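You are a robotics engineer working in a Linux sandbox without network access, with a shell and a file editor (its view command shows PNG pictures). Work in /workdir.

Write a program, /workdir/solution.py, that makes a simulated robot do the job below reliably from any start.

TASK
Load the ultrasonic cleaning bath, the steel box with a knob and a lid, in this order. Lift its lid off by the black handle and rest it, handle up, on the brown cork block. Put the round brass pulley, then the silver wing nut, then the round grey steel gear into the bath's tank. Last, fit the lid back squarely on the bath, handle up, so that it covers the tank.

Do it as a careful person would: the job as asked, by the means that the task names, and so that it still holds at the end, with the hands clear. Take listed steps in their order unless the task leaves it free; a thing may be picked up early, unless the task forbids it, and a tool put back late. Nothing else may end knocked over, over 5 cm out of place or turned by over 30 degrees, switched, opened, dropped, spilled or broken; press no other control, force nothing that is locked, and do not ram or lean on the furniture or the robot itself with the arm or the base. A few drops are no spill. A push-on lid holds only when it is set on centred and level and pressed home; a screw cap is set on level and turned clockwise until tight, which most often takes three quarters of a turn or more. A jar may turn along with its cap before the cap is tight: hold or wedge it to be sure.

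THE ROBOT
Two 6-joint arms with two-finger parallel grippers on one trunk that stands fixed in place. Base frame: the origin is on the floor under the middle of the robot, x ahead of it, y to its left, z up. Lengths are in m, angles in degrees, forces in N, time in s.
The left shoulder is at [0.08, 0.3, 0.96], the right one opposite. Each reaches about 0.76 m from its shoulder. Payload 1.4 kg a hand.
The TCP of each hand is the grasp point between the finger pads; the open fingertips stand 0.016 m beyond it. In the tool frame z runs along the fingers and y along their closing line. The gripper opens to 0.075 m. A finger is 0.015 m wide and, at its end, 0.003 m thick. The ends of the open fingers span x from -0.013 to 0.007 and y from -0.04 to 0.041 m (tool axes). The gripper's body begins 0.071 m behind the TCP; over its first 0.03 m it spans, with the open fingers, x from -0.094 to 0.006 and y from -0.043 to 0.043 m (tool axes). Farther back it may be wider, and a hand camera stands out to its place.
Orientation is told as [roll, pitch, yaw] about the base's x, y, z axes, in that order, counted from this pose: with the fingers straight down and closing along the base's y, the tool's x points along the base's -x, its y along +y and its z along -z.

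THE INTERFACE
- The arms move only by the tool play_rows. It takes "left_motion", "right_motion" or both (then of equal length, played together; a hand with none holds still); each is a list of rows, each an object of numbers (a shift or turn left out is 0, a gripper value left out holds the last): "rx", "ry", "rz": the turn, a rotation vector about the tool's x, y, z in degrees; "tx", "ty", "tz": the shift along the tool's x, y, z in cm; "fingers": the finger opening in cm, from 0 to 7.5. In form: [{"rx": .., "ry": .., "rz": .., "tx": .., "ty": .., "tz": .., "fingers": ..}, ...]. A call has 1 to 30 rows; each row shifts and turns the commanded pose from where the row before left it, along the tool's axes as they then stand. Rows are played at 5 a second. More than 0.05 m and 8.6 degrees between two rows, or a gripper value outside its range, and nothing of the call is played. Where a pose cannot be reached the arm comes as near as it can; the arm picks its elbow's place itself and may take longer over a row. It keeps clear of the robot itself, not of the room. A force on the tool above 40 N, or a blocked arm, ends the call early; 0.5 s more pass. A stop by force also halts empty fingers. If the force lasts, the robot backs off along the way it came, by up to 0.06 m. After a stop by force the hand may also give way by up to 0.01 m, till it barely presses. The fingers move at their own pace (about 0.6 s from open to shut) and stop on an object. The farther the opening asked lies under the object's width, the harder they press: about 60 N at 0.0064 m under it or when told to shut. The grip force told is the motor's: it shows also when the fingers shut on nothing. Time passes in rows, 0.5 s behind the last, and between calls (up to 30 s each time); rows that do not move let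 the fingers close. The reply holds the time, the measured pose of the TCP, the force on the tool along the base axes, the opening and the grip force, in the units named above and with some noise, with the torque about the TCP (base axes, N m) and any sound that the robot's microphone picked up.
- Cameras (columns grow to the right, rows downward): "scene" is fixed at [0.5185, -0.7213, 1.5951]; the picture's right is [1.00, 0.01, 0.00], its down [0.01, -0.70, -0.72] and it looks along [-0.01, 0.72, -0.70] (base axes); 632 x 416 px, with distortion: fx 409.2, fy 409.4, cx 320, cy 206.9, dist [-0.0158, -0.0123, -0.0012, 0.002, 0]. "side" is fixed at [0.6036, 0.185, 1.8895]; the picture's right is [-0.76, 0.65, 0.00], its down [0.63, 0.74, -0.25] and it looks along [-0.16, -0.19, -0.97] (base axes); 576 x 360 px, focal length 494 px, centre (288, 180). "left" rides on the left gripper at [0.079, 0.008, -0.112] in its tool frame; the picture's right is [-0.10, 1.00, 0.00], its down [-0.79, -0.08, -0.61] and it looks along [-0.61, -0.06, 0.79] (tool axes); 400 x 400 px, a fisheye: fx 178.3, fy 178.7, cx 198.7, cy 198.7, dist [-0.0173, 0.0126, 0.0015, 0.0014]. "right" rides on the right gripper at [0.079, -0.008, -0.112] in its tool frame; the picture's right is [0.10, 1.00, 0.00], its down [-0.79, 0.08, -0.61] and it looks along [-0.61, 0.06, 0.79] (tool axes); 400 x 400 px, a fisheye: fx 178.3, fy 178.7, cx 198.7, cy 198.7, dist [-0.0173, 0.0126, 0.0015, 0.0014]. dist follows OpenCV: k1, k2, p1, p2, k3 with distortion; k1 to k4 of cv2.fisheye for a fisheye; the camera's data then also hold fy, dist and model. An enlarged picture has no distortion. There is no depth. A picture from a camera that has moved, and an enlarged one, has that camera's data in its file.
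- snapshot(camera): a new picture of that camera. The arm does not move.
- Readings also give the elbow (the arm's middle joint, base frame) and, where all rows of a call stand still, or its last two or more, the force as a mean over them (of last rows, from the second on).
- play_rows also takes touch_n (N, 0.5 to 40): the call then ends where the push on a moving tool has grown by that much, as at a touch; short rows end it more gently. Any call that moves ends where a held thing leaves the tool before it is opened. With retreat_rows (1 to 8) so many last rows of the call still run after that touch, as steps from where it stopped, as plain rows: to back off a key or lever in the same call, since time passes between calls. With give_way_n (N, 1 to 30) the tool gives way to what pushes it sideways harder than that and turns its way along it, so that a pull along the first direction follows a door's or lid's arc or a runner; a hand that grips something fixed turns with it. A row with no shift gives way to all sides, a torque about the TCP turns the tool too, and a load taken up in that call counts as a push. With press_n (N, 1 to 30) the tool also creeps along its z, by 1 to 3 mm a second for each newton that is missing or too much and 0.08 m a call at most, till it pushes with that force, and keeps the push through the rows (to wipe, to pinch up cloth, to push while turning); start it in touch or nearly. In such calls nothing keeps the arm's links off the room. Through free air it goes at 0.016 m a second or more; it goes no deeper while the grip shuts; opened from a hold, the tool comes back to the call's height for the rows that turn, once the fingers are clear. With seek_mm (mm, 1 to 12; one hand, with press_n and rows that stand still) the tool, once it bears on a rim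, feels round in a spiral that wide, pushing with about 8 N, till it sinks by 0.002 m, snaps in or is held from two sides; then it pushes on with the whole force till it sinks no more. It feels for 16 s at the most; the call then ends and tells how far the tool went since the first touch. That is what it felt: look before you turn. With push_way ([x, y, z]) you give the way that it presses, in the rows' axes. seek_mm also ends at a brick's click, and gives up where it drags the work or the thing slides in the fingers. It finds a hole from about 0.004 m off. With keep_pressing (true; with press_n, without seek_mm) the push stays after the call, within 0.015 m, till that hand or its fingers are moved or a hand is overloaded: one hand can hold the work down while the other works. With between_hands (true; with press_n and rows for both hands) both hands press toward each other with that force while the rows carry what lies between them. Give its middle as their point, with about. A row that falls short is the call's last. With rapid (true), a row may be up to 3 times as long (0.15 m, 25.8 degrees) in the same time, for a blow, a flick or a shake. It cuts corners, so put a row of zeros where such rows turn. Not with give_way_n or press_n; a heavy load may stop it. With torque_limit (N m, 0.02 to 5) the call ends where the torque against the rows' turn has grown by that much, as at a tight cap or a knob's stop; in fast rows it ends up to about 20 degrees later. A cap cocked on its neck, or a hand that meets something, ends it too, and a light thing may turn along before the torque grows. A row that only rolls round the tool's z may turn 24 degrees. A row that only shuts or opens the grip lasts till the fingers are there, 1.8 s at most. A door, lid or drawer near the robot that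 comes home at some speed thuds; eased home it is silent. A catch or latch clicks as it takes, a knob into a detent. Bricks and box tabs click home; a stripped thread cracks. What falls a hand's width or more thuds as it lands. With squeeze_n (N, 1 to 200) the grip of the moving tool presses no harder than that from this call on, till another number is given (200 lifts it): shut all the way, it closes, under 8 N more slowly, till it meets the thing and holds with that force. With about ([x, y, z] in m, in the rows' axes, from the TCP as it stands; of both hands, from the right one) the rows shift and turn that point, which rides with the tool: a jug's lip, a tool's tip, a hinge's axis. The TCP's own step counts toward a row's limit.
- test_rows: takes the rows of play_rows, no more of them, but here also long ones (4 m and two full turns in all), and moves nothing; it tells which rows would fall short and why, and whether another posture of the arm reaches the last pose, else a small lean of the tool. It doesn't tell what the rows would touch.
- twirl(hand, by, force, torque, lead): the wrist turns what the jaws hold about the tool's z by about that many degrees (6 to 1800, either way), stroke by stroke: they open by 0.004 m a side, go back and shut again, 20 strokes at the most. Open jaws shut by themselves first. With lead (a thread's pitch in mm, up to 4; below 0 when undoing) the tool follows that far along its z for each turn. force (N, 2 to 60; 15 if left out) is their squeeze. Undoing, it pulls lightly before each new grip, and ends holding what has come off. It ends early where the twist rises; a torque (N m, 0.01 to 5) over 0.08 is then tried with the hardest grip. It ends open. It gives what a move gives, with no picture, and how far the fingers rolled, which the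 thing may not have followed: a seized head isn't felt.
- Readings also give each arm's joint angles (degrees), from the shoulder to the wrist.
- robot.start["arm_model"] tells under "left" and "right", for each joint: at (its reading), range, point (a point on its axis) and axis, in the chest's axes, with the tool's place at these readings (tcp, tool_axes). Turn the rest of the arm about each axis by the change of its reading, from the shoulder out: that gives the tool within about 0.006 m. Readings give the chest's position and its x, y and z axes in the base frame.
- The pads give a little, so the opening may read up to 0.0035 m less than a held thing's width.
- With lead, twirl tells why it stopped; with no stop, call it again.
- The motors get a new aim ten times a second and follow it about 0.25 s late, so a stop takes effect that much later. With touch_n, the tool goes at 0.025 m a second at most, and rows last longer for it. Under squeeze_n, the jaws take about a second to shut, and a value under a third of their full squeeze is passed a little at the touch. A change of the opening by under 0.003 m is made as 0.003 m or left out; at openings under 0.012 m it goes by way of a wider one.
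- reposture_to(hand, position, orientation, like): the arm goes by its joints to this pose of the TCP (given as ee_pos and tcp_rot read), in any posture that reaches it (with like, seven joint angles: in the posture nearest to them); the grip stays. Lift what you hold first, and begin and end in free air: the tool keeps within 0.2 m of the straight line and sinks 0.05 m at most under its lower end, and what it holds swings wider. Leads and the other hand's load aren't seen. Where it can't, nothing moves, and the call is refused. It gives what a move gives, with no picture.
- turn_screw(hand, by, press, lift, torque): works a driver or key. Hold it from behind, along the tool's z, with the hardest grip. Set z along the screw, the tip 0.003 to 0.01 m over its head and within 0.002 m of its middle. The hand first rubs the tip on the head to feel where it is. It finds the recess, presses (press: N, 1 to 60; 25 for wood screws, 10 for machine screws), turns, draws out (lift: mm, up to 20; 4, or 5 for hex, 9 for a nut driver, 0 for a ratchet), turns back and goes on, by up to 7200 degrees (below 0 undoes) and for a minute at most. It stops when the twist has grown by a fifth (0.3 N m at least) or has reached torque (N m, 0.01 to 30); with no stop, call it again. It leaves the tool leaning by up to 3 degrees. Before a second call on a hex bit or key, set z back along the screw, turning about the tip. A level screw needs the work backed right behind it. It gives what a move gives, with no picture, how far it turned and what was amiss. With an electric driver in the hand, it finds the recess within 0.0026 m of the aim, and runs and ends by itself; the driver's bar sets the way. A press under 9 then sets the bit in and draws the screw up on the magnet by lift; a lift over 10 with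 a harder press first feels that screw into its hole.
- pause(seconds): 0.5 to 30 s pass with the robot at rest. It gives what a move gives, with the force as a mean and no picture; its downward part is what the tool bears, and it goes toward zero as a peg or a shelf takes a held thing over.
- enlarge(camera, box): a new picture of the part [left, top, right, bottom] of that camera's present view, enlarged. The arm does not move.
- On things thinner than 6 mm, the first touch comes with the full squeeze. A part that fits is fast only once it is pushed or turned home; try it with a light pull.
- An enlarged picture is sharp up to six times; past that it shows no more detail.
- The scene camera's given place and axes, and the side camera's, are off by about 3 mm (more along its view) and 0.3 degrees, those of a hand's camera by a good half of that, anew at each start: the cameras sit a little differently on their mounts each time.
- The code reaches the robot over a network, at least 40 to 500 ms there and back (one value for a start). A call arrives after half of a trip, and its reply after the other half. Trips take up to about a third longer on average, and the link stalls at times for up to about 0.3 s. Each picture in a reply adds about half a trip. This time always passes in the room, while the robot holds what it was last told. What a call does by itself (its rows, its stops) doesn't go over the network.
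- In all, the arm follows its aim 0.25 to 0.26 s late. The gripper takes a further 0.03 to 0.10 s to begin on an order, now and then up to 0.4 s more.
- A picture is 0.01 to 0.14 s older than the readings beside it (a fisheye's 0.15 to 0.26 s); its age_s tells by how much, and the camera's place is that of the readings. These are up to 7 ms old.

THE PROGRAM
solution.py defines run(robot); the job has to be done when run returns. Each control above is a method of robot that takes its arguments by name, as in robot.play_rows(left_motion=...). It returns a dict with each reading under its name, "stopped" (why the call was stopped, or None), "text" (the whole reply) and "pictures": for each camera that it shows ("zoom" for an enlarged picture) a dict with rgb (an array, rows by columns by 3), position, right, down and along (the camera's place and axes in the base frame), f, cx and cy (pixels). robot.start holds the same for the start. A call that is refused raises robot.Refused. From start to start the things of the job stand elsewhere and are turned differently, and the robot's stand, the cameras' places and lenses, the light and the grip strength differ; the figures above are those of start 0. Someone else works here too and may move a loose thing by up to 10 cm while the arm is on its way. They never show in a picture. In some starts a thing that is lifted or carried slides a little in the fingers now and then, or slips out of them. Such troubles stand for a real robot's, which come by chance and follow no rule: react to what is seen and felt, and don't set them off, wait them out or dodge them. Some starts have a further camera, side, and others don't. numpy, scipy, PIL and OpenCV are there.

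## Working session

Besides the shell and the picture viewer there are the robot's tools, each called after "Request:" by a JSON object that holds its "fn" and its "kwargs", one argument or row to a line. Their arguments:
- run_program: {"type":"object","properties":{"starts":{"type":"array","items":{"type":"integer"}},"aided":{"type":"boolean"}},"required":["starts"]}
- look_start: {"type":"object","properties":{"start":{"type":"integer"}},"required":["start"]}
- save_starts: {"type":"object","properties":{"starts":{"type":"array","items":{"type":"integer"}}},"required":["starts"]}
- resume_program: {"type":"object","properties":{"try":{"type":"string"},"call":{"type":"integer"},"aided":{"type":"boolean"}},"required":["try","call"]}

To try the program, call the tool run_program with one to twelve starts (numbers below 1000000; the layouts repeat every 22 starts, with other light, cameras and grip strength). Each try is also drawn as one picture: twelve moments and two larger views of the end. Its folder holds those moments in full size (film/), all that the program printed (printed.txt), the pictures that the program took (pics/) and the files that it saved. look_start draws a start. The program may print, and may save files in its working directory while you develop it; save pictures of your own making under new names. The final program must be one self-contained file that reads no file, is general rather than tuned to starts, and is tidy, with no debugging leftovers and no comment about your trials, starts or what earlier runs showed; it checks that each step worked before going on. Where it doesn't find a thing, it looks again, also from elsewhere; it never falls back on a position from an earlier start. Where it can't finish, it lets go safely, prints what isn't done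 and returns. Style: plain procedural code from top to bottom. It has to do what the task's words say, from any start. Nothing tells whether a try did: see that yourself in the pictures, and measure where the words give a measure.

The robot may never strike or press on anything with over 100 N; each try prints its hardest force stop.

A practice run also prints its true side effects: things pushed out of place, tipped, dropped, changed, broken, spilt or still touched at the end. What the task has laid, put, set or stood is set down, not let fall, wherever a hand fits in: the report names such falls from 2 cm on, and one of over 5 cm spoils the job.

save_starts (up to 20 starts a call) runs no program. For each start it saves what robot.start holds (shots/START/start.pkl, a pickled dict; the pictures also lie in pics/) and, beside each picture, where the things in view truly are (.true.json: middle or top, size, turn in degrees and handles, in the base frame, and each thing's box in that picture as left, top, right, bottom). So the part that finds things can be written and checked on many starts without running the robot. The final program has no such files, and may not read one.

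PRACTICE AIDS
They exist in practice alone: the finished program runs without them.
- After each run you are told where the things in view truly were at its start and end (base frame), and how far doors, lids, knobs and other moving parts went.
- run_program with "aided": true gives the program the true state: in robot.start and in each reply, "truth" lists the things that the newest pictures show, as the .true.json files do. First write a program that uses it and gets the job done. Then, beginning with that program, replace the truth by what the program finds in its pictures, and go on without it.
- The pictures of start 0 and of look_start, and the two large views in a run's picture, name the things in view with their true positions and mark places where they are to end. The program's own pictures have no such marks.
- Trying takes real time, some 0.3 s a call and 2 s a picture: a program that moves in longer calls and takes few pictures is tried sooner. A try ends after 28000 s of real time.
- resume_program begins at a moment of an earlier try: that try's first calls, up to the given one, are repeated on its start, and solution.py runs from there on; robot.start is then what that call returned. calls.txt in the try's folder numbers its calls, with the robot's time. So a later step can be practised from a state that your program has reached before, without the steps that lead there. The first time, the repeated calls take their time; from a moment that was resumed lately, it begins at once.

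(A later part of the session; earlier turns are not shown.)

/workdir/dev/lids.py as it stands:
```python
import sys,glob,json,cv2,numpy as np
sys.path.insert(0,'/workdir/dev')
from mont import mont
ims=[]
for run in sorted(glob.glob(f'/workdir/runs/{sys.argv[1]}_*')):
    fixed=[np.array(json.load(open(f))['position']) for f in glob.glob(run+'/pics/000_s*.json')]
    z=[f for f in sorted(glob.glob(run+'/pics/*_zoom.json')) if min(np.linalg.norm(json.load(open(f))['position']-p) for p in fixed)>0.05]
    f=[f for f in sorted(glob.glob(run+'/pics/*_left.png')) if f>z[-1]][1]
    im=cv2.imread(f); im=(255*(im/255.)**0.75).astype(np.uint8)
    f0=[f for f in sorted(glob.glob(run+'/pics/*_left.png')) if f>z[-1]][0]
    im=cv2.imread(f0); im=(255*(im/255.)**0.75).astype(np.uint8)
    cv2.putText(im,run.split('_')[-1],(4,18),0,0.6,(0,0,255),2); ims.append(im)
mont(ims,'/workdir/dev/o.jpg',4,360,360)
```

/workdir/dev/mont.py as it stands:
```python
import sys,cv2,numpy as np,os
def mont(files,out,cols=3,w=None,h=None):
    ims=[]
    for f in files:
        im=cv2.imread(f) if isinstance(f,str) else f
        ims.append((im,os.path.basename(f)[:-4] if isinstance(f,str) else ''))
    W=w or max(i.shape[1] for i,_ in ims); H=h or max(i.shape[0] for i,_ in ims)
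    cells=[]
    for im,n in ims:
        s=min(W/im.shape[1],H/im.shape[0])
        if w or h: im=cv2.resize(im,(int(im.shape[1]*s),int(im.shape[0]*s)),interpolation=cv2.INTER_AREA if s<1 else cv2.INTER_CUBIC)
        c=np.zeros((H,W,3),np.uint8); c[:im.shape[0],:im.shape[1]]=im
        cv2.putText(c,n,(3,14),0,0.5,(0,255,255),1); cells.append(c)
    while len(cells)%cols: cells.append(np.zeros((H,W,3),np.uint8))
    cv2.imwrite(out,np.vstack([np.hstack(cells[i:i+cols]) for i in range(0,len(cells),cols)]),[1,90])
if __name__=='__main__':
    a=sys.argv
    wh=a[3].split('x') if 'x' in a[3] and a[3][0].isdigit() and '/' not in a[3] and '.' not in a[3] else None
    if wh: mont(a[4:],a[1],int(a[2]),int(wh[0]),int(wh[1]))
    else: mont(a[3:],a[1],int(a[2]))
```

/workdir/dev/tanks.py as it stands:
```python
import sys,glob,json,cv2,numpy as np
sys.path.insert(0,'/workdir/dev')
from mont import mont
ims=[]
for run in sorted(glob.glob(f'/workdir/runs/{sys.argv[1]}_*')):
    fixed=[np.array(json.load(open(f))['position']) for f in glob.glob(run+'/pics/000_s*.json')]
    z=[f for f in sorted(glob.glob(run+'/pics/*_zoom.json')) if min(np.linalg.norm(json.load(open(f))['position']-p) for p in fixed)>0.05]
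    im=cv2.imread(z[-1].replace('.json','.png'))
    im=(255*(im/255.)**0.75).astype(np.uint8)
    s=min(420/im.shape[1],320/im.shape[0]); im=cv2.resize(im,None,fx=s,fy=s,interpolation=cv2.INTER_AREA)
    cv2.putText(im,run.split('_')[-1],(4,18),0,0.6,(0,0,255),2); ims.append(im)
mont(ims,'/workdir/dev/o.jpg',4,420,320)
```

View /workdir/dev/o.jpg

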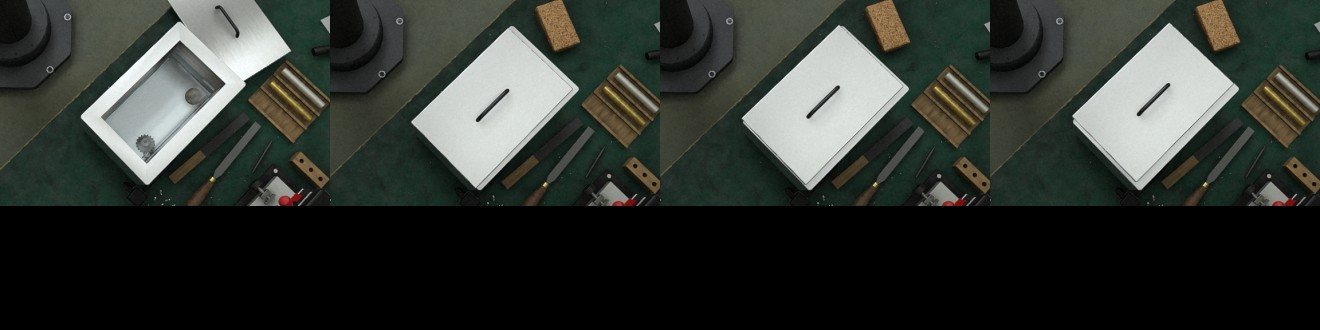

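Request:
{"fn": "run_program", "kwargs": {
  "starts": [249,250,248,252,253,254,257,258,259,260,261]
}}

```text
start 249: the program ran to its end; ended at 548 s after 241 calls; force stops 0; side effects: none; picture: runs/029_start249/film.png
truly, at the start (base frame, m): bath lid middle [0.39, 0.21, 0.976], turned -90.0 degrees; sanding block middle [0.372, 0.49, 0.795], turned 132.0 degrees; brass pulley middle [0.483, -0.201, 0.79], turned -40.0 degrees; wing nut middle [0.319, 0.05, 0.79], turned 159.0 degrees; steel gear middle [0.479, -0.082, 0.789], turned 79.0 degrees; ultrasonic bath middle [0.402, 0.21, 0.87], turned -90.0 degrees; job card middle [0.555, -0.285, 0.781], turned -96.0 degrees; measuring jug middle [0.571, -0.462, 0.845], turned -140.0 degrees; ink pad middle [0.675, -0.335, 0.788], turned -90.0 degrees; digital scale tare button middle [0.559, -0.08, 0.799], slid to -0.0 (shut 0.0, open 0.002); inspection stamp middle [0.67, -0.24, 0.811], turned -67.0 degrees; soap cup middle [0.705, -0.428, 0.815], turned -102.0 degrees; ultrasonic bath timer knob middle [0.306, 0.176, 0.812], turned to 0.0 degrees (shut 0.0, open 270.0); bath plug middle [0.502, 0.056, 0.8], turned -85.0 degrees; digital scale middle [0.645, -0.025, 0.789], turned -90.0 degrees; large screwdriver middle [0.394, 0.793, 0.792], turned -112.0 degrees
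truly, at the end (base frame, m): bath lid middle [0.394, 0.21, 0.976], turned -90.0 degrees; sanding block middle [0.373, 0.491, 0.795], turned 132.0 degrees; brass pulley middle [0.417, 0.3, 0.85], turned -42.0 degrees; wing nut middle [0.442, 0.293, 0.85], turned -132.0 degrees; steel gear middle [0.371, 0.199, 0.849], turned 138.0 degrees; ultrasonic bath middle [0.402, 0.21, 0.87], turned -90.0 degrees; large screwdriver middle [0.394, 0.793, 0.792], turned -112.0 degrees; ultrasonic bath timer knob middle [0.306, 0.176, 0.812], turned to 0.0 degrees (shut 0.0, open 270.0); t-handle key middle [0.445, 0.735, 0.784], turned -35.0 degrees; measuring jug middle [0.571, -0.462, 0.845], turned -140.0 degrees
truly, parts that move: digital scale tare button slides from 0 (shut) to 2 (open) mm: -0 at the start, -0 to -0 on the way, -0 at the end; ultrasonic bath timer knob turns from 0 (shut) to 270 (open) degrees: 0 at the start, 0 to 0 on the way, 0 at the end; drill lever turns from 0 (shut) to 72 (open) degrees: -0 at the start, -0 to -0 on the way, -0 at the end; drill switch turns from 0 (shut) to 24 (open) degrees: 0 at the start, 0 to 0 on the way, 0 at the end; ultrasonic bath power button slides from 0 (shut) to 2 (open) mm: -0 at the start, -0 to -0 on the way, -0 at the end; drill quill slides from 0 (shut) to 36 (open) mm: -0 at the start, -0 to -0 on the way, -0 at the end; drill chuck turns from 0 (shut) to 360 (open) degrees: 0 at the start, 0 to 0 on the way, 0 at the end; table clamp screw turns from 0 (shut) to 360 (open) degrees: 0 at the start, 0 to 0 on the way, 0 at the end
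Done.

start 250: the program ran to its end; ended at 520 s after 229 calls; force stops 0; side effects: none; picture: runs/029_start250/film.png
truly, at the start (base frame, m): bath lid middle [0.39, 0.21, 0.976], turned -90.0 degrees; sanding block middle [0.306, 0.438, 0.795], turned 15.0 degrees; brass pulley middle [0.487, -0.007, 0.79], turned -33.0 degrees; wing nut middle [0.271, 0.017, 0.79], turned -103.0 degrees; steel gear middle [0.383, 0.023, 0.789], turned -114.0 degrees; ultrasonic bath middle [0.402, 0.21, 0.87], turned -90.0 degrees; job card middle [0.555, -0.285, 0.781], turned -96.0 degrees; measuring jug middle [0.571, -0.462, 0.845], turned -140.0 degrees; ink pad middle [0.675, -0.335, 0.788], turned -90.0 degrees; digital scale tare button middle [0.559, -0.08, 0.799], slid to -0.0 (shut 0.0, open 0.002); inspection stamp middle [0.67, -0.24, 0.811], turned -67.0 degrees; soap cup middle [0.705, -0.428, 0.815], turned -102.0 degrees; ultrasonic bath timer knob middle [0.306, 0.176, 0.812], turned to 0.0 degrees (shut 0.0, open 270.0); bath plug middle [0.502, 0.056, 0.8], turned -85.0 degrees; digital scale middle [0.645, -0.025, 0.789], turned -90.0 degrees; large screwdriver middle [0.394, 0.793, 0.792], turned -112.0 degrees
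truly, at the end (base frame, m): bath lid middle [0.392, 0.211, 0.976], turned -90.0 degrees; sanding block middle [0.307, 0.438, 0.795], turned 15.0 degrees; brass pulley middle [0.419, 0.3, 0.85], turned 19.0 degrees; wing nut middle [0.447, 0.288, 0.845], turned -112.0 degrees; steel gear middle [0.367, 0.201, 0.849], turned 165.0 degrees; ultrasonic bath middle [0.402, 0.21, 0.87], turned -90.0 degrees; large screwdriver middle [0.394, 0.793, 0.792], turned -112.0 degrees; ultrasonic bath timer knob middle [0.306, 0.176, 0.812], turned to 0.0 degrees (shut 0.0, open 270.0); t-handle key middle [0.445, 0.735, 0.784], turned -35.0 degrees; sheet offcut middle [0.546, 0.655, 0.781], turned -90.0 degrees; measuring jug middle [0.571, -0.462, 0.845], turned -140.0 degrees
truly, parts that move: digital scale tare button slides from 0 (shut) to 2 (open) mm: -0 at the start, -0 to -0 on the way, -0 at the end; ultrasonic bath timer knob turns from 0 (shut) to 270 (open) degrees: 0 at the start, 0 to 0 on the way, 0 at the end; drill lever turns from 0 (shut) to 72 (open) degrees: -0 at the start, -0 to -0 on the way, -0 at the end; ultrasonic bath power button slides from 0 (shut) to 2 (open) mm: -0 at the start, -0 to -0 on the way, -0 at the end; drill switch turns from 0 (shut) to 24 (open) degrees: 0 at the start, 0 to 0 on the way, 0 at the end; drill quill slides from 0 (shut) to 36 (open) mm: -0 at the start, -0 to -0 on the way, -0 at the end; drill chuck turns from 0 (shut) to 360 (open) degrees: 0 at the start, 0 to 0 on the way, 0 at the end; table clamp screw turns from 0 (shut) to 360 (open) degrees: 0 at the start, 0 to 0 on the way, 0 at the end
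Done.

start 248: the program ran to its end; ended at 705 s after 304 calls; force stops 0; side effects: none; picture: runs/029_start248/film.png
truly, at the start (base frame, m): bath lid middle [0.59, 0.21, 0.976], turned -90.0 degrees; sanding block middle [0.568, 0.536, 0.795], turned -159.0 degrees; brass pulley middle [0.626, -0.115, 0.79], turned -138.0 degrees; wing nut middle [0.474, 0.139, 0.79], turned 150.0 degrees; steel gear middle [0.631, 0.019, 0.789], turned 154.0 degrees; ultrasonic bath middle [0.602, 0.21, 0.87], turned -90.0 degrees; ultrasonic bath timer knob middle [0.506, 0.176, 0.812], turned to 0.0 degrees (shut 0.0, open 270.0); ultrasonic bath power button middle [0.512, 0.115, 0.806], slid to -0.0 (shut 0.0, open 0.002); emery stick middle [0.741, 0.245, 0.785], turned 85.0 degrees; job card middle [0.755, -0.285, 0.781], turned -96.0 degrees; bath cord middle [0.696, 0.105, 0.794]; bath plug middle [0.702, 0.056, 0.8], turned -85.0 degrees; measuring jug middle [0.771, -0.462, 0.845], turned -140.0 degrees; hand file middle [0.788, 0.236, 0.791], turned 94.0 degrees; digital scale tare button middle [0.759, -0.08, 0.799], slid to -0.0 (shut 0.0, open 0.002); brass bar middle [0.795, 0.446, 0.791], turned 86.0 degrees
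truly, at the end (base frame, m): bath lid middle [0.591, 0.21, 0.976], turned -90.0 degrees; sanding block middle [0.569, 0.536, 0.795], turned -159.0 degrees; brass pulley middle [0.619, 0.156, 0.85], turned 46.0 degrees; wing nut middle [0.627, 0.257, 0.85], turned 110.0 degrees; steel gear middle [0.622, 0.189, 0.856], turned -135.0 degrees; ultrasonic bath middle [0.602, 0.21, 0.87], turned -90.0 degrees
truly, parts that move: ultrasonic bath timer knob turns from 0 (shut) to 270 (open) degrees: 0 at the start, 0 to 0 on the way, 0 at the end; ultrasonic bath power button slides from 0 (shut) to 2 (open) mm: -0 at the start, -0 to -0 on the way, -0 at the end; digital scale tare button slides from 0 (shut) to 2 (open) mm: -0 at the start, -0 to -0 on the way, -0 at the end; drill lever turns from 0 (shut) to 72 (open) degrees: -0 at the start, -0 to -0 on the way, -0 at the end; drill switch turns from 0 (shut) to 24 (open) degrees: 0 at the start, 0 to 0 on the way, 0 at the end; drill quill slides from 0 (shut) to 36 (open) mm: -0 at the start, -0 to -0 on the way, -0 at the end; drill chuck turns from 0 (shut) to 360 (open) degrees: 0 at the start, 0 to 0 on the way, 0 at the end; motor shaft turns from 0 (shut) to 360 (open) degrees: -0 at the start, -0 to -0 on the way, -0 at the end
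Done.

start 252: the program ran to its end; ended at 685 s after 273 calls; force stops 0; side effects: none; picture: runs/029_start252/film.png
truly, at the start (base frame, m): bath lid middle [0.518, -0.143, 0.976], turned -90.0 degrees; sanding block middle [0.477, 0.118, 0.795], turned 99.0 degrees; brass pulley middle [0.578, -0.484, 0.79], turned 177.0 degrees; wing nut middle [0.421, -0.32, 0.79], turned 129.0 degrees; steel gear middle [0.507, -0.39, 0.789], turned -70.0 degrees; ultrasonic bath middle [0.53, -0.143, 0.87], turned -90.0 degrees; ultrasonic bath power button middle [0.439, -0.237, 0.806], slid to -0.0 (shut 0.0, open 0.002); ultrasonic bath timer knob middle [0.433, -0.177, 0.812], turned to 0.0 degrees (shut 0.0, open 270.0); large screwdriver middle [0.544, 0.493, 0.792], turned -112.0 degrees; t-handle key middle [0.595, 0.435, 0.784], turned -35.0 degrees; small screwdriver middle [0.539, 0.556, 0.786], turned -128.0 degrees; black lever middle [0.605, 0.502, 0.787], turned -162.0 degrees; sheet offcut middle [0.696, 0.355, 0.781], turned -90.0 degrees; tailstock handwheel middle [0.526, 0.612, 0.883], turned to -0.0 degrees (shut 0.0, open 360.0); feed handwheel middle [0.462, 0.63, 0.815], turned to 0.0 degrees (shut 0.0, open 360.0); spacer tube middle [0.726, 0.352, 0.787], turned -117.0 degrees
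truly, at the end (base frame, m): bath lid middle [0.521, -0.145, 0.976], turned -89.0 degrees; sanding block middle [0.477, 0.118, 0.795], turned 100.0 degrees; brass pulley middle [0.535, -0.166, 0.85], turned -69.0 degrees; wing nut middle [0.533, -0.116, 0.85], turned 88.0 degrees; steel gear middle [0.544, -0.071, 0.849], turned 137.0 degrees; ultrasonic bath middle [0.53, -0.143, 0.87], turned -90.0 degrees; feed handwheel middle [0.462, 0.63, 0.815], turned to 0.0 degrees (shut 0.0, open 360.0); cross slide handwheel middle [0.384, 0.753, 0.827], turned to -0.0 degrees (shut 0.0, open 360.0); tailstock handwheel middle [0.526, 0.612, 0.883], turned to -0.0 degrees (shut 0.0, open 360.0); cross slide middle [0.472, 0.743, 0.849], slid to -0.0 (shut -0.022, open 0.009); large screwdriver middle [0.544, 0.493, 0.792], turned -112.0 degrees; small screwdriver middle [0.539, 0.556, 0.786], turned -128.0 degrees; lathe carriage middle [0.466, 0.753, 0.825], slid to 0.0 (shut -0.066, open 0.018); ultrasonic bath power button middle [0.439, -0.237, 0.806], slid to -0.0 (shut 0.0, open 0.002); paper strip middle [0.44, 0.764, 0.788], its own corners [[0.433, 0.878, 0.788], [0.433, 0.651, 0.788], [0.446, 0.651, 0.788], [0.446, 0.878, 0.788]], 100% lying open
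truly, parts that move: ultrasonic bath power button slides from 0 (shut) to 2 (open) mm: -0 at the start, -0 to -0 on the way, -0 at the end; ultrasonic bath timer knob turns from 0 (shut) to 270 (open) degrees: 0 at the start, 0 to 0 on the way, 0 at the end; tailstock handwheel turns from 0 (shut) to 360 (open) degrees: -0 at the start, -0 to -0 on the way, -0 at the end; feed handwheel turns from 0 (shut) to 360 (open) degrees: 0 at the start, 0 to 0 on the way, 0 at the end; cross slide slides from -22 (shut) to 9 (open) mm: -0 at the start, -0 to -0 on the way, -0 at the end; drill lever turns from 0 (shut) to 72 (open) degrees: -0 at the start, -0 to -0 on the way, -0 at the end; drill switch turns from 0 (shut) to 24 (open) degrees: 0 at the start, 0 to 0 on the way, 0 at the end; drill quill slides from 0 (shut) to 36 (open) mm: -0 at the start, -0 to -0 on the way, -0 at the end
Done.

start 253: the program ran to its end; ended at 509 s after 226 calls; force stops 0; side effects: none; picture: runs/029_start253/film.png
truly, at the start (base frame, m): bath lid middle [0.49, 0.21, 0.976], turned -90.0 degrees; sanding block middle [0.386, 0.413, 0.795], turned 91.0 degrees; brass pulley middle [0.488, -0.1, 0.79], turned 157.0 degrees; wing nut middle [0.38, 0.101, 0.79], turned -33.0 degrees; steel gear middle [0.453, 0.028, 0.789], turned -119.0 degrees; ultrasonic bath middle [0.502, 0.21, 0.87], turned -90.0 degrees; ultrasonic bath timer knob middle [0.406, 0.176, 0.812], turned to 0.0 degrees (shut 0.0, open 270.0); ultrasonic bath power button middle [0.412, 0.115, 0.806], slid to -0.0 (shut 0.0, open 0.002); job card middle [0.655, -0.285, 0.781], turned -96.0 degrees; measuring jug middle [0.671, -0.462, 0.845], turned -140.0 degrees; emery stick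 middle [0.641, 0.245, 0.785], turned 85.0 degrees; digital scale tare button middle [0.659, -0.08, 0.799], slid to -0.0 (shut 0.0, open 0.002); bath cord middle [0.596, 0.105, 0.794]; ink pad middle [0.775, -0.335, 0.788], turned -90.0 degrees; inspection stamp middle [0.77, -0.24, 0.811], turned -67.0 degrees; bath plug middle [0.602, 0.056, 0.8], turned -85.0 degrees
truly, at the end (base frame, m): bath lid middle [0.493, 0.208, 0.976], turned -89.0 degrees; sanding block middle [0.386, 0.413, 0.795], turned 91.0 degrees; brass pulley middle [0.505, 0.277, 0.85], turned 113.0 degrees; steel gear middle [0.498, 0.139, 0.849], turned 119.0 degrees; ultrasonic bath middle [0.502, 0.21, 0.87], turned -90.0 degrees; large screwdriver middle [0.494, 0.793, 0.792], turned -112.0 degrees; ultrasonic bath timer knob middle [0.406, 0.176, 0.812], turned to 0.0 degrees (shut 0.0, open 270.0)
truly, parts that move: ultrasonic bath timer knob turns from 0 (shut) to 270 (open) degrees: 0 at the start, 0 to 0 on the way, 0 at the end; ultrasonic bath power button slides from 0 (shut) to 2 (open) mm: -0 at the start, -0 to -0 on the way, -0 at the end; digital scale tare button slides from 0 (shut) to 2 (open) mm: -0 at the start, -0 to -0 on the way, -0 at the end; drill lever turns from 0 (shut) to 72 (open) degrees: -0 at the start, -0 to -0 on the way, -0 at the end; drill switch turns from 0 (shut) to 24 (open) degrees: 0 at the start, 0 to 0 on the way, 0 at the end; drill quill slides from 0 (shut) to 36 (open) mm: -0 at the start, -0 to -0 on the way, -0 at the end; drill chuck turns from 0 (shut) to 360 (open) degrees: 0 at the start, 0 to 0 on the way, 0 at the end; table clamp screw turns from 0 (shut) to 360 (open) degrees: 0 at the start, 0 to 0 on the way, 0 at the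 end
Done.

start 254: the program ran to its end; ended at 638 s after 297 calls; force stops 0; side effects: none; picture: runs/029_start254/film.png
truly, at the start (base frame, m): bath lid middle [0.54, 0.01, 0.976], turned -90.0 degrees; sanding block middle [0.473, 0.219, 0.795], turned -39.0 degrees; brass pulley middle [0.583, -0.264, 0.79], turned 66.0 degrees; wing nut middle [0.441, -0.308, 0.79], turned -9.0 degrees; steel gear middle [0.534, -0.335, 0.789], turned -158.0 degrees; ultrasonic bath middle [0.552, 0.01, 0.87], turned -90.0 degrees; ultrasonic bath power button middle [0.462, -0.085, 0.806], slid to -0.0 (shut 0.0, open 0.002); ultrasonic bath timer knob middle [0.456, -0.024, 0.812], turned to 0.0 degrees (shut 0.0, open 270.0); large screwdriver middle [0.544, 0.593, 0.792], turned -112.0 degrees; bath plug middle [0.652, -0.144, 0.8], turned -85.0 degrees; t-handle key middle [0.595, 0.535, 0.784], turned -35.0 degrees; digital scale tare button middle [0.709, -0.28, 0.799], slid to -0.0 (shut 0.0, open 0.002); bath cord middle [0.646, -0.095, 0.794]; sheet offcut middle [0.696, 0.455, 0.781], turned -90.0 degrees; aluminium bar middle [0.745, 0.289, 0.791], turned 87.0 degrees; brass bar middle [0.745, 0.246, 0.791], turned 86.0 degrees
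truly, at the end (base frame, m): bath lid middle [0.543, 0.009, 0.976], turned -90.0 degrees; sanding block middle [0.473, 0.219, 0.795], turned -39.0 degrees; brass pulley middle [0.566, 0.089, 0.85], turned 151.0 degrees; wing nut middle [0.585, 0.026, 0.85], turned -85.0 degrees; steel gear middle [0.584, -0.073, 0.849], turned -71.0 degrees; ultrasonic bath middle [0.552, 0.01, 0.87], turned -90.0 degrees; feed handwheel middle [0.462, 0.73, 0.815], turned to 0.0 degrees (shut 0.0, open 360.0); tailstock handwheel middle [0.526, 0.712, 0.883], turned to -0.0 degrees (shut 0.0, open 360.0); large screwdriver middle [0.544, 0.593, 0.792], turned -112.0 degrees; small screwdriver middle [0.539, 0.656, 0.786], turned -128.0 degrees; cross slide handwheel middle [0.384, 0.853, 0.827], turned to -0.0 degrees (shut 0.0, open 360.0)
truly, parts that move: ultrasonic bath power button slides from 0 (shut) to 2 (open) mm: -0 at the start, -0 to -0 on the way, -0 at the end; ultrasonic bath timer knob turns from 0 (shut) to 270 (open) degrees: 0 at the start, 0 to 0 on the way, 0 at the end; digital scale tare button slides from 0 (shut) to 2 (open) mm: -0 at the start, -0 to -0 on the way, -0 at the end; feed handwheel turns from 0 (shut) to 360 (open) degrees: 0 at the start, 0 to 0 on the way, 0 at the end; tailstock handwheel turns from 0 (shut) to 360 (open) degrees: -0 at the start, -0 to -0 on the way, -0 at the end; cross slide handwheel turns from 0 (shut) to 360 (open) degrees: -0 at the start, -0 to -0 on the way, -0 at the end; drill lever turns from 0 (shut) to 72 (open) degrees: -0 at the start, -0 to -0 on the way, -0 at the end; drill switch turns from 0 (shut) to 24 (open) degrees: 0 at the start, 0 to 0 on the way, 0 at the end
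Done.

start 257: the program ran to its end; ended at 696 s after 277 calls; force stops 0; side effects: none; picture: runs/029_start257/film.png
truly, at the start (base frame, m): bath lid middle [0.54, -0.04, 0.976], turned -90.0 degrees; sanding block middle [0.523, 0.247, 0.795], turned -93.0 degrees; brass pulley middle [0.64, -0.375, 0.79], turned -101.0 degrees; wing nut middle [0.424, -0.199, 0.79], turned -96.0 degrees; steel gear middle [0.459, -0.352, 0.789], turned -177.0 degrees; ultrasonic bath middle [0.552, -0.04, 0.87], turned -90.0 degrees; ultrasonic bath power button middle [0.462, -0.135, 0.806], slid to -0.0 (shut 0.0, open 0.002); ultrasonic bath timer knob middle [0.456, -0.074, 0.812], turned to 0.0 degrees (shut 0.0, open 270.0); large screwdriver middle [0.544, 0.543, 0.792], turned -112.0 degrees; bath plug middle [0.652, -0.194, 0.8], turned -85.0 degrees; t-handle key middle [0.595, 0.485, 0.784], turned -35.0 degrees; bath cord middle [0.646, -0.145, 0.794]; digital scale tare button middle [0.709, -0.33, 0.799], slid to -0.0 (shut 0.0, open 0.002); sheet offcut middle [0.696, 0.405, 0.781], turned -90.0 degrees; small screwdriver middle [0.539, 0.606, 0.786], turned -128.0 degrees; black lever middle [0.605, 0.552, 0.787], turned -162.0 degrees
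truly, at the end (base frame, m): bath lid middle [0.546, -0.042, 0.976], turned -89.0 degrees; sanding block middle [0.523, 0.247, 0.795], turned -93.0 degrees; brass pulley middle [0.572, -0.115, 0.85], turned -8.0 degrees; wing nut middle [0.561, -0.003, 0.85], turned -90.0 degrees; steel gear middle [0.562, 0.042, 0.849], turned -22.0 degrees; ultrasonic bath middle [0.552, -0.04, 0.87], turned -90.0 degrees; feed handwheel middle [0.462, 0.68, 0.815], turned to 0.0 degrees (shut 0.0, open 360.0); tailstock handwheel middle [0.526, 0.662, 0.883], turned to -0.0 degrees (shut 0.0, open 360.0); cross slide handwheel middle [0.384, 0.803, 0.827], turned to -0.0 degrees (shut 0.0, open 360.0); large screwdriver middle [0.544, 0.543, 0.792], turned -112.0 degrees; small screwdriver middle [0.539, 0.606, 0.786], turned -128.0 degrees; cross slide middle [0.472, 0.793, 0.849], slid to -0.0 (shut -0.022, open 0.009)
truly, parts that move: ultrasonic bath power button slides from 0 (shut) to 2 (open) mm: -0 at the start, -0 to -0 on the way, -0 at the end; ultrasonic bath timer knob turns from 0 (shut) to 270 (open) degrees: 0 at the start, 0 to 0 on the way, 0 at the end; digital scale tare button slides from 0 (shut) to 2 (open) mm: -0 at the start, -0 to -0 on the way, -0 at the end; feed handwheel turns from 0 (shut) to 360 (open) degrees: 0 at the start, 0 to 0 on the way, 0 at the end; tailstock handwheel turns from 0 (shut) to 360 (open) degrees: -0 at the start, -0 to -0 on the way, -0 at the end; cross slide handwheel turns from 0 (shut) to 360 (open) degrees: -0 at the start, -0 to -0 on the way, -0 at the end; cross slide slides from -22 (shut) to 9 (open) mm: -0 at the start, -0 to -0 on the way, -0 at the end; lathe carriage slides from -66 (shut) to 18 (open)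 mm: 0 at the start, 0 to 0 on the way, 0 at the end
Done.

start 258: the program ran to its end; ended at 594 s after 259 calls; force stops 0; side effects: none; picture: runs/029_start258/film.png
truly, at the start (base frame, m): bath lid middle [0.54, -0.09, 0.976], turned -90.0 degrees; sanding block middle [0.457, 0.199, 0.795], turned 16.0 degrees; brass pulley middle [0.621, -0.494, 0.79], turned -59.0 degrees; wing nut middle [0.505, -0.285, 0.79], turned -71.0 degrees; steel gear middle [0.53, -0.442, 0.789], turned -16.0 degrees; ultrasonic bath middle [0.552, -0.09, 0.87], turned -90.0 degrees; ultrasonic bath power button middle [0.462, -0.185, 0.806], slid to -0.0 (shut 0.0, open 0.002); ultrasonic bath timer knob middle [0.456, -0.124, 0.812], turned to 0.0 degrees (shut 0.0, open 270.0); large screwdriver middle [0.544, 0.493, 0.792], turned -112.0 degrees; bath plug middle [0.652, -0.244, 0.8], turned -85.0 degrees; t-handle key middle [0.595, 0.435, 0.784], turned -35.0 degrees; bath cord middle [0.646, -0.195, 0.794]; small screwdriver middle [0.539, 0.556, 0.786], turned -128.0 degrees; black lever middle [0.605, 0.502, 0.787], turned -162.0 degrees; sheet offcut middle [0.696, 0.355, 0.781], turned -90.0 degrees; digital scale tare button middle [0.709, -0.38, 0.799], slid to -0.0 (shut 0.0, open 0.002)
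truly, at the end (base frame, m): bath lid middle [0.544, -0.092, 0.976], turned -90.0 degrees; sanding block middle [0.457, 0.199, 0.795], turned 16.0 degrees; brass pulley middle [0.56, -0.07, 0.85], turned -129.0 degrees; wing nut middle [0.571, -0.162, 0.851], turned -95.0 degrees; steel gear middle [0.559, -0.026, 0.849], turned -80.0 degrees; ultrasonic bath middle [0.552, -0.09, 0.87], turned -90.0 degrees; feed handwheel middle [0.462, 0.63, 0.815], turned to 0.0 degrees (shut 0.0, open 360.0); cross slide handwheel middle [0.384, 0.753, 0.827], turned to -0.0 degrees (shut 0.0, open 360.0); tailstock handwheel middle [0.526, 0.612, 0.883], turned to -0.0 degrees (shut 0.0, open 360.0); cross slide middle [0.472, 0.743, 0.849], slid to -0.0 (shut -0.022, open 0.009); large screwdriver middle [0.544, 0.493, 0.792], turned -112.0 degrees; small screwdriver middle [0.539, 0.556, 0.786], turned -128.0 degrees; lathe carriage middle [0.466, 0.753, 0.825], slid to 0.0 (shut -0.066, open 0.018); paper strip middle [0.44, 0.764, 0.788], its own corners [[0.433, 0.878, 0.788], [0.433, 0.651, 0.788], [0.446, 0.651, 0.788], [0.446, 0.878, 0.788]], 100% lying open; half-turned bar middle [0.526, 0.777, 0.885], turned 86.0 degrees
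truly, parts that move: ultrasonic bath power button slides from 0 (shut) to 2 (open) mm: -0 at the start, -0 to -0 on the way, -0 at the end; ultrasonic bath timer knob turns from 0 (shut) to 270 (open) degrees: 0 at the start, 0 to 0 on the way, 0 at the end; digital scale tare button slides from 0 (shut) to 2 (open) mm: -0 at the start, -0 to -0 on the way, -0 at the end; feed handwheel turns from 0 (shut) to 360 (open) degrees: 0 at the start, 0 to 0 on the way, 0 at the end; cross slide handwheel turns from 0 (shut) to 360 (open) degrees: -0 at the start, -0 to -0 on the way, -0 at the end; tailstock handwheel turns from 0 (shut) to 360 (open) degrees: -0 at the start, -0 to -0 on the way, -0 at the end; cross slide slides from -22 (shut) to 9 (open) mm: -0 at the start, -0 to -0 on the way, -0 at the end; lathe carriage slides from -66 (shut) to 18 (open) mm: 0 at the start, 0 to 0 on the way, 0 at the end
Done.

start 259: the program ran to its end; ended at 771 s after 366 calls; force stops 0; side effects: none; picture: runs/029_start259/film.png
truly, at the start (base frame, m): bath lid middle [0.59, 0.01, 0.976], turned -90.0 degrees; sanding block middle [0.562, 0.303, 0.795], turned -134.0 degrees; brass pulley middle [0.693, -0.209, 0.79], turned -165.0 degrees; wing nut middle [0.548, -0.309, 0.79], turned -52.0 degrees; steel gear middle [0.696, -0.313, 0.789], turned -15.0 degrees; ultrasonic bath middle [0.602, 0.01, 0.87], turned -90.0 degrees; ultrasonic bath power button middle [0.512, -0.085, 0.806], slid to -0.0 (shut 0.0, open 0.002); ultrasonic bath timer knob middle [0.506, -0.024, 0.812], turned to 0.0 degrees (shut 0.0, open 270.0); large screwdriver middle [0.594, 0.593, 0.792], turned -112.0 degrees; bath plug middle [0.702, -0.144, 0.8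], turned -85.0 degrees; t-handle key middle [0.645, 0.535, 0.784], turned -35.0 degrees; digital scale tare button middle [0.759, -0.28, 0.799], slid to -0.0 (shut 0.0, open 0.002); bath cord middle [0.696, -0.095, 0.794]; sheet offcut middle [0.746, 0.455, 0.781], turned -90.0 degrees; small screwdriver middle [0.589, 0.656, 0.786], turned -128.0 degrees; black lever middle [0.655, 0.602, 0.787], turned -162.0 degrees
truly, at the end (base frame, m): bath lid middle [0.591, 0.013, 0.976], turned -90.0 degrees; sanding block middle [0.562, 0.303, 0.795], turned -134.0 degrees; brass pulley middle [0.618, 0.086, 0.85], turned -99.0 degrees; wing nut middle [0.636, 0.026, 0.85], turned -85.0 degrees; steel gear middle [0.63, -0.077, 0.849], turned 67.0 degrees; ultrasonic bath middle [0.602, 0.01, 0.87], turned -90.0 degrees; feed handwheel middle [0.512, 0.73, 0.815], turned to 0.0 degrees (shut 0.0, open 360.0)
truly, parts that move: ultrasonic bath power button slides from 0 (shut) to 2 (open) mm: -0 at the start, -0 to -0 on the way, -0 at the end; ultrasonic bath timer knob turns from 0 (shut) to 270 (open) degrees: 0 at the start, 0 to 0 on the way, 0 at the end; digital scale tare button slides from 0 (shut) to 2 (open) mm: -0 at the start, -0 to -0 on the way, -0 at the end; feed handwheel turns from 0 (shut) to 360 (open) degrees: 0 at the start, 0 to 0 on the way, 0 at the end; tailstock handwheel turns from 0 (shut) to 360 (open) degrees: -0 at the start, -0 to -0 on the way, -0 at the end; drill lever turns from 0 (shut) to 72 (open) degrees: -0 at the start, -0 to -0 on the way, -0 at the end; drill switch turns from 0 (shut) to 24 (open) degrees: 0 at the start, 0 to 0 on the way, 0 at the end; drill quill slides from 0 (shut) to 36 (open) mm: -0 at the start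, -0 to -0 on the way, -0 at the end
Done.

start 260: the program ran to its end; ended at 649 s after 274 calls; force stops 0; side effects: none; picture: runs/029_start260/film.png
truly, at the start (base frame, m): bath lid middle [0.54, -0.04, 0.976], turned -90.0 degrees; sanding block middle [0.462, 0.263, 0.795], turned 172.0 degrees; brass pulley middle [0.505, -0.345, 0.79], turned 58.0 degrees; wing nut middle [0.422, -0.147, 0.79], turned -158.0 degrees; steel gear middle [0.516, -0.265, 0.789], turned -1.0 degrees; ultrasonic bath middle [0.552, -0.04, 0.87], turned -90.0 degrees; ultrasonic bath power button middle [0.462, -0.135, 0.806], slid to -0.0 (shut 0.0, open 0.002); ultrasonic bath timer knob middle [0.456, -0.074, 0.812], turned to 0.0 degrees (shut 0.0, open 270.0); large screwdriver middle [0.544, 0.543, 0.792], turned -112.0 degrees; bath plug middle [0.652, -0.194, 0.8], turned -85.0 degrees; t-handle key middle [0.595, 0.485, 0.784], turned -35.0 degrees; bath cord middle [0.646, -0.145, 0.794]; digital scale tare button middle [0.709, -0.33, 0.799], slid to -0.0 (shut 0.0, open 0.002); sheet offcut middle [0.696, 0.405, 0.781], turned -90.0 degrees; small screwdriver middle [0.539, 0.606, 0.786], turned -128.0 degrees; black lever middle [0.605, 0.552, 0.787], turned -162.0 degrees
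truly, at the end (base frame, m): bath lid middle [0.542, -0.04, 0.976], turned -90.0 degrees; sanding block middle [0.463, 0.263, 0.795], turned 172.0 degrees; brass pulley middle [0.568, -0.119, 0.85], turned 98.0 degrees; steel gear middle [0.581, -0.086, 0.849], turned 124.0 degrees; ultrasonic bath middle [0.552, -0.04, 0.87], turned -90.0 degrees; feed handwheel middle [0.462, 0.68, 0.815], turned to 0.0 degrees (shut 0.0, open 360.0); tailstock handwheel middle [0.526, 0.662, 0.883], turned to -0.0 degrees (shut 0.0, open 360.0); cross slide handwheel middle [0.384, 0.803, 0.827], turned to -0.0 degrees (shut 0.0, open 360.0); large screwdriver middle [0.544, 0.543, 0.792], turned -112.0 degrees; small screwdriver middle [0.539, 0.606, 0.786], turned -128.0 degrees; cross slide middle [0.472, 0.793, 0.849], slid to -0.0 (shut -0.022, open 0.009); lathe carriage middle [0.466, 0.803, 0.825], slid to 0.0 (shut -0.066, open 0.018); paper strip middle [0.44, 0.814, 0.788], its own corners [[0.433, 0.928, 0.788], [0.433, 0.701, 0.788], [0.446, 0.701, 0.788], [0.446, 0.928, 0.788]], 100% lying open
truly, parts that move: ultrasonic bath power button slides from 0 (shut) to 2 (open) mm: -0 at the start, -0 to -0 on the way, -0 at the end; ultrasonic bath timer knob turns from 0 (shut) to 270 (open) degrees: 0 at the start, 0 to 0 on the way, 0 at the end; digital scale tare button slides from 0 (shut) to 2 (open) mm: -0 at the start, -0 to -0 on the way, -0 at the end; feed handwheel turns from 0 (shut) to 360 (open) degrees: 0 at the start, 0 to 0 on the way, 0 at the end; tailstock handwheel turns from 0 (shut) to 360 (open) degrees: -0 at the start, -0 to -0 on the way, -0 at the end; cross slide handwheel turns from 0 (shut) to 360 (open) degrees: -0 at the start,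 -0 to -0 on the way, -0 at the end; cross slide slides from -22 (shut) to 9 (open) mm: -0 at the start, -0 to -0 on the way, -0 at the end; lathe carriage slides from -66 (shut) to 18 (open) mm: 0 at the start, 0 to 0 on the way, 0 at the end
Done.

start 261: the program ran to its end; ended at 822 s after 332 calls; force stops 0; side effects: none; picture: runs/029_start261/film.png
truly, at the start (base frame, m): bath lid middle [0.571, -0.018, 0.976], turned -87.0 degrees; sanding block middle [0.511, 0.286, 0.795], turned 11.0 degrees; brass pulley middle [0.576, -0.337, 0.79], turned -118.0 degrees; wing nut middle [0.479, -0.208, 0.79], turned 44.0 degrees; steel gear middle [0.574, -0.397, 0.789], turned -75.0 degrees; ultrasonic bath middle [0.583, -0.017, 0.87], turned -87.0 degrees; ultrasonic bath power button middle [0.498, -0.116, 0.806], slid to -0.0 (shut 0.0, open 0.002); ultrasonic bath timer knob middle [0.488, -0.056, 0.812], turned to 0.0 degrees (shut 0.0, open 270.0); large screwdriver middle [0.594, 0.543, 0.792], turned -112.0 degrees; bath plug middle [0.701, -0.2, 0.8], turned -93.0 degrees; t-handle key middle [0.645, 0.485, 0.784], turned -35.0 degrees; bath cord middle [0.678, -0.121, 0.807]; small screwdriver middle [0.589, 0.606, 0.786], turned -128.0 degrees; digital scale tare button middle [0.759, -0.33, 0.799], slid to -0.0 (shut 0.0, open 0.002); black lever middle [0.655, 0.552, 0.787], turned -162.0 degrees; sheet offcut middle [0.746, 0.405, 0.781], turned -90.0 degrees
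truly, at the end (base frame, m): bath lid middle [0.574, -0.017, 0.976], turned -86.0 degrees; sanding block middle [0.511, 0.286, 0.795], turned 11.0 degrees; brass pulley middle [0.598, 0.066, 0.85], turned 25.0 degrees; wing nut middle [0.613, -0.004, 0.851], turned -69.0 degrees; steel gear middle [0.617, -0.098, 0.849], turned 25.0 degrees; ultrasonic bath middle [0.583, -0.017, 0.87], turned -87.0 degrees; feed handwheel middle [0.512, 0.68, 0.815], turned to 0.0 degrees (shut 0.0, open 360.0); tailstock handwheel middle [0.576, 0.662, 0.883], turned to -0.0 degrees (shut 0.0, open 360.0); cross slide handwheel middle [0.434, 0.803, 0.827], turned to -0.0 degrees (shut 0.0, open 360.0); large screwdriver middle [0.594, 0.543, 0.792], turned -112.0 degrees
truly, parts that move: ultrasonic bath power button slides from 0 (shut) to 2 (open) mm: -0 at the start, -0 to -0 on the way, -0 at the end; ultrasonic bath timer knob turns from 0 (shut) to 270 (open) degrees: 0 at the start, 0 to 0 on the way, 0 at the end; digital scale tare button slides from 0 (shut) to 2 (open) mm: -0 at the start, -0 to -0 on the way, -0 at the end; feed handwheel turns from 0 (shut) to 360 (open) degrees: 0 at the start, 0 to 0 on the way, 0 at the end; tailstock handwheel turns from 0 (shut) to 360 (open) degrees: -0 at the start, -0 to -0 on the way, -0 at the end; cross slide handwheel turns from 0 (shut) to 360 (open) degrees: -0 at the start, -0 to -0 on the way, -0 at the end; drill lever turns from 0 (shut) to 72 (open) degrees: -0 at the start, -0 to -0 on the way, -0 at the end; drill switch turns from 0 (shut) to 24 (open) degrees: 0 at the start, 0 to 0 on the way, 0 at the end
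Done.
```

```bash
cd /workdir && python3 dev/lids.py 029 && cp dev/o.jpg dev/o2.jpg && python3 dev/tanks.py 029 && python3 - <<'E'
import cv2
for f in ('dev/o.jpg','dev/o2.jpg'):
    im=cv2.imread(f); cv2.imwrite(f,cv2.resize(im,None,fx=0.75,fy=0.75,interpolation=cv2.INTER_AREA))
E
grep -c reposture runs/029_*/calls.txt | tr '\n' ' '
```

```text
runs/029_start248/calls.txt:0 runs/029_start249/calls.txt:0 runs/029_start250/calls.txt:0 runs/029_start252/calls.txt:0 runs/029_start253/calls.txt:1 runs/029_start254/calls.txt:0 runs/029_start257/calls.txt:0 runs/029_start258/calls.txt:0 runs/029_start259/calls.txt:0 runs/029_start260/calls.txt:0 runs/029_start261/calls.txt:1 
```

View /workdir/dev/o.jpg

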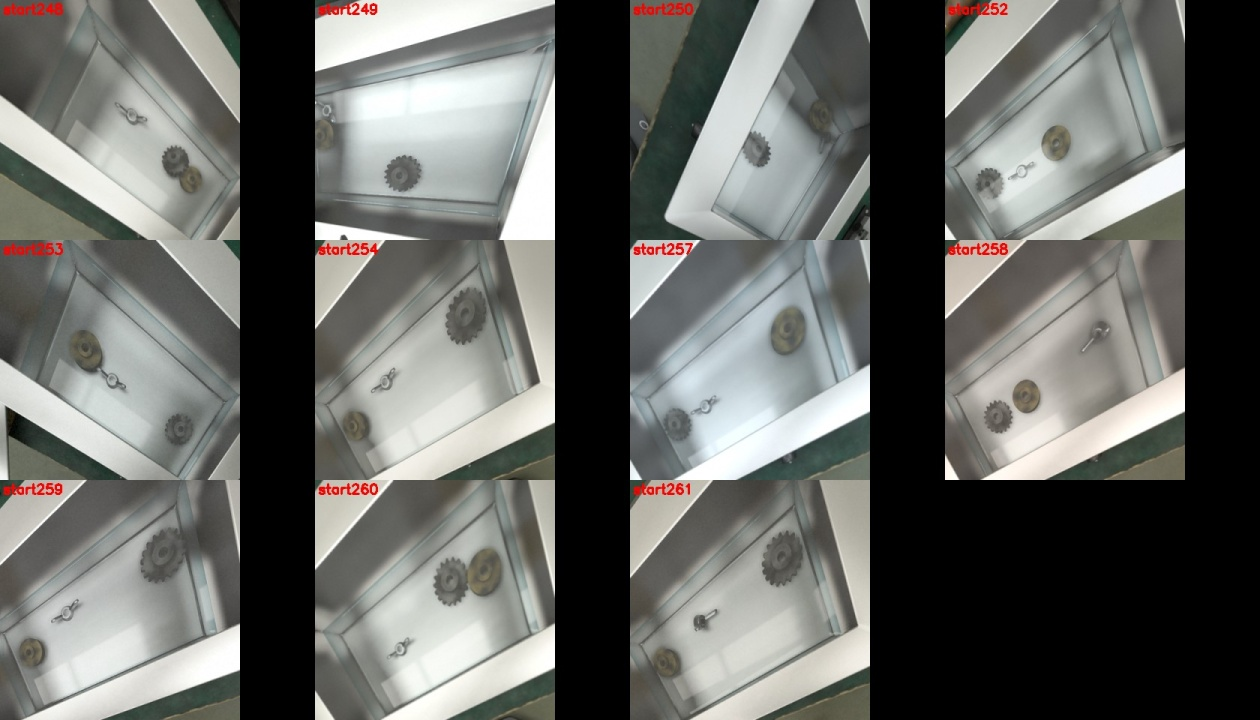

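View /workdir/dev/o2.jpg

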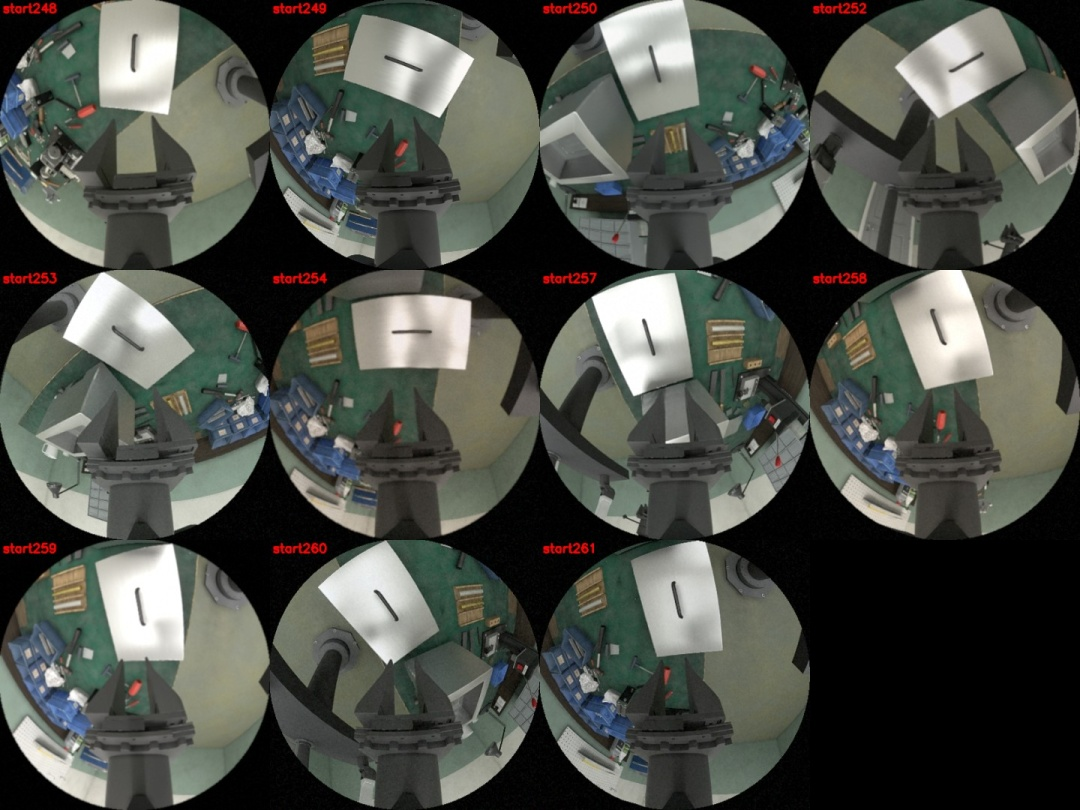

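```bash
cd /workdir && for s in 253 261 259 254; do echo == $s; awk '{printf "%s", ($4=="play_rows"?".":($4=="snapshot"?"s":($4=="enlarge"?"E":"<R "$1" "$2">")))}' runs/029_start$s/calls.txt; echo; done
```

```text
== 253
ss..E..s.s.s.s.s.s.s.sEE.s...s....................s.EEE...E.sE..E............Es...............E.E.sE..E...........Es................E..E.sE...E...............Es.................E..E.s...s.....<R 193 435.0>.....E.s...s....................E
== 261
ss..E..s.s.s..s.s.s.s.sEE.s.....s.......<R 41 101.4>............sEE.s..s...............sEE.s..s............................s.EEE..s.s.s.s.s.s.s.s...E.sE...E...........Es..............E.......E.sE...E..........Es.......................E..E.sE...E...........Es..................E..E.s...s.......................E......s.........................E
== 259
ss..E..s.s.s.s.s.s.s.sEE.s....s....................s..EEE..s.s.s.s..s.s.s.s..E..sE...E............Es.................E.....E.sE...E...................Es......................E.E.sE..E....................Es.......................E..E.s...s.......................E...s........................E....s...................E......s.................E....s...................E
== 254
ss..E..s.s.s.s.s.s.s.sEE.s....s....................s.EEE..s.s.s.s.s.s.s.s.E.sE..E..............Es........................E..E.sE..E.................Es.....................E.E.sE..E............Es...............E..E.s...s........................E....s..................E.....s......................E
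```

```bash
cd /workdir && sed -n '33,80p' runs/029_start261/calls.txt | awk '{printf "%s:%s:%s ",$1,$2,substr($4,1,4)}'; echo; ls runs/029_start261/pics/*_left.png | sed -n 10,20p | xargs -n1 basename | tr '\n' ' '; echo; ls runs/029_start253/pics/*.png | tail -8 | xargs -n1 basename | tr '\n' ' '; python3 - <<'E'
import glob,cv2,sys
sys.path.insert(0,'dev')
from mont import mont
a=sorted(glob.glob('runs/029_start261/pics/*_left.png'))[10:18]; b=sorted(glob.glob('runs/029_start253/pics/*_left.png'))[-4:]
ims=[]
for f in a+b:
    im=cv2.imread(f); cv2.putText(im,f[14:17]+':'+f[-12:-9],(4,18),0,0.6,(0,0,255),2); ims.append(im)
mont(ims,'dev/o.jpg',4,300,300)
E
```

```text
33:84.9:snap 34:88.5:play 35:90.2:play 36:92.6:play 37:94.5:play 38:96.2:play 39:97.6:play 40:100.2:play 41:101.4:repo 42:102.7:play 43:105.1:play 44:106.8:play 45:109.3:play 46:111.7:play 47:114.4:play 48:117.0:play 49:119.5:play 50:121.8:play 51:124.2:play 52:126.9:play 53:131.7:play 54:132.1:snap 55:135.3:enla 56:136.0:enla 57:141.4:play 58:141.9:snap 59:144.6:play 60:149.2:play 61:149.7:snap 62:153.4:play 63:155.1:play 64:156.9:play 65:158.6:play 66:161.0:play 67:162.7:play 68:164.4:play 69:166.2:play 70:167.5:play 71:168.9:play 72:171.2:play 73:173.1:play 74:175.7:play 75:177.6:play 76:182.2:play 77:182.7:snap 78:185.4:enla 79:186.0:enla 80:191.5:play 
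035_left.png 043_left.png 071_left.png 076_left.png 080_left.png 099_left.png 104_left.png 107_left.png 141_left.png 316_left.png 321_left.png 
215_zoom.png 219_zoom.png 221_left.png 225_left.png 238_zoom.png 240_left.png 245_left.png 268_zoom.png 
```

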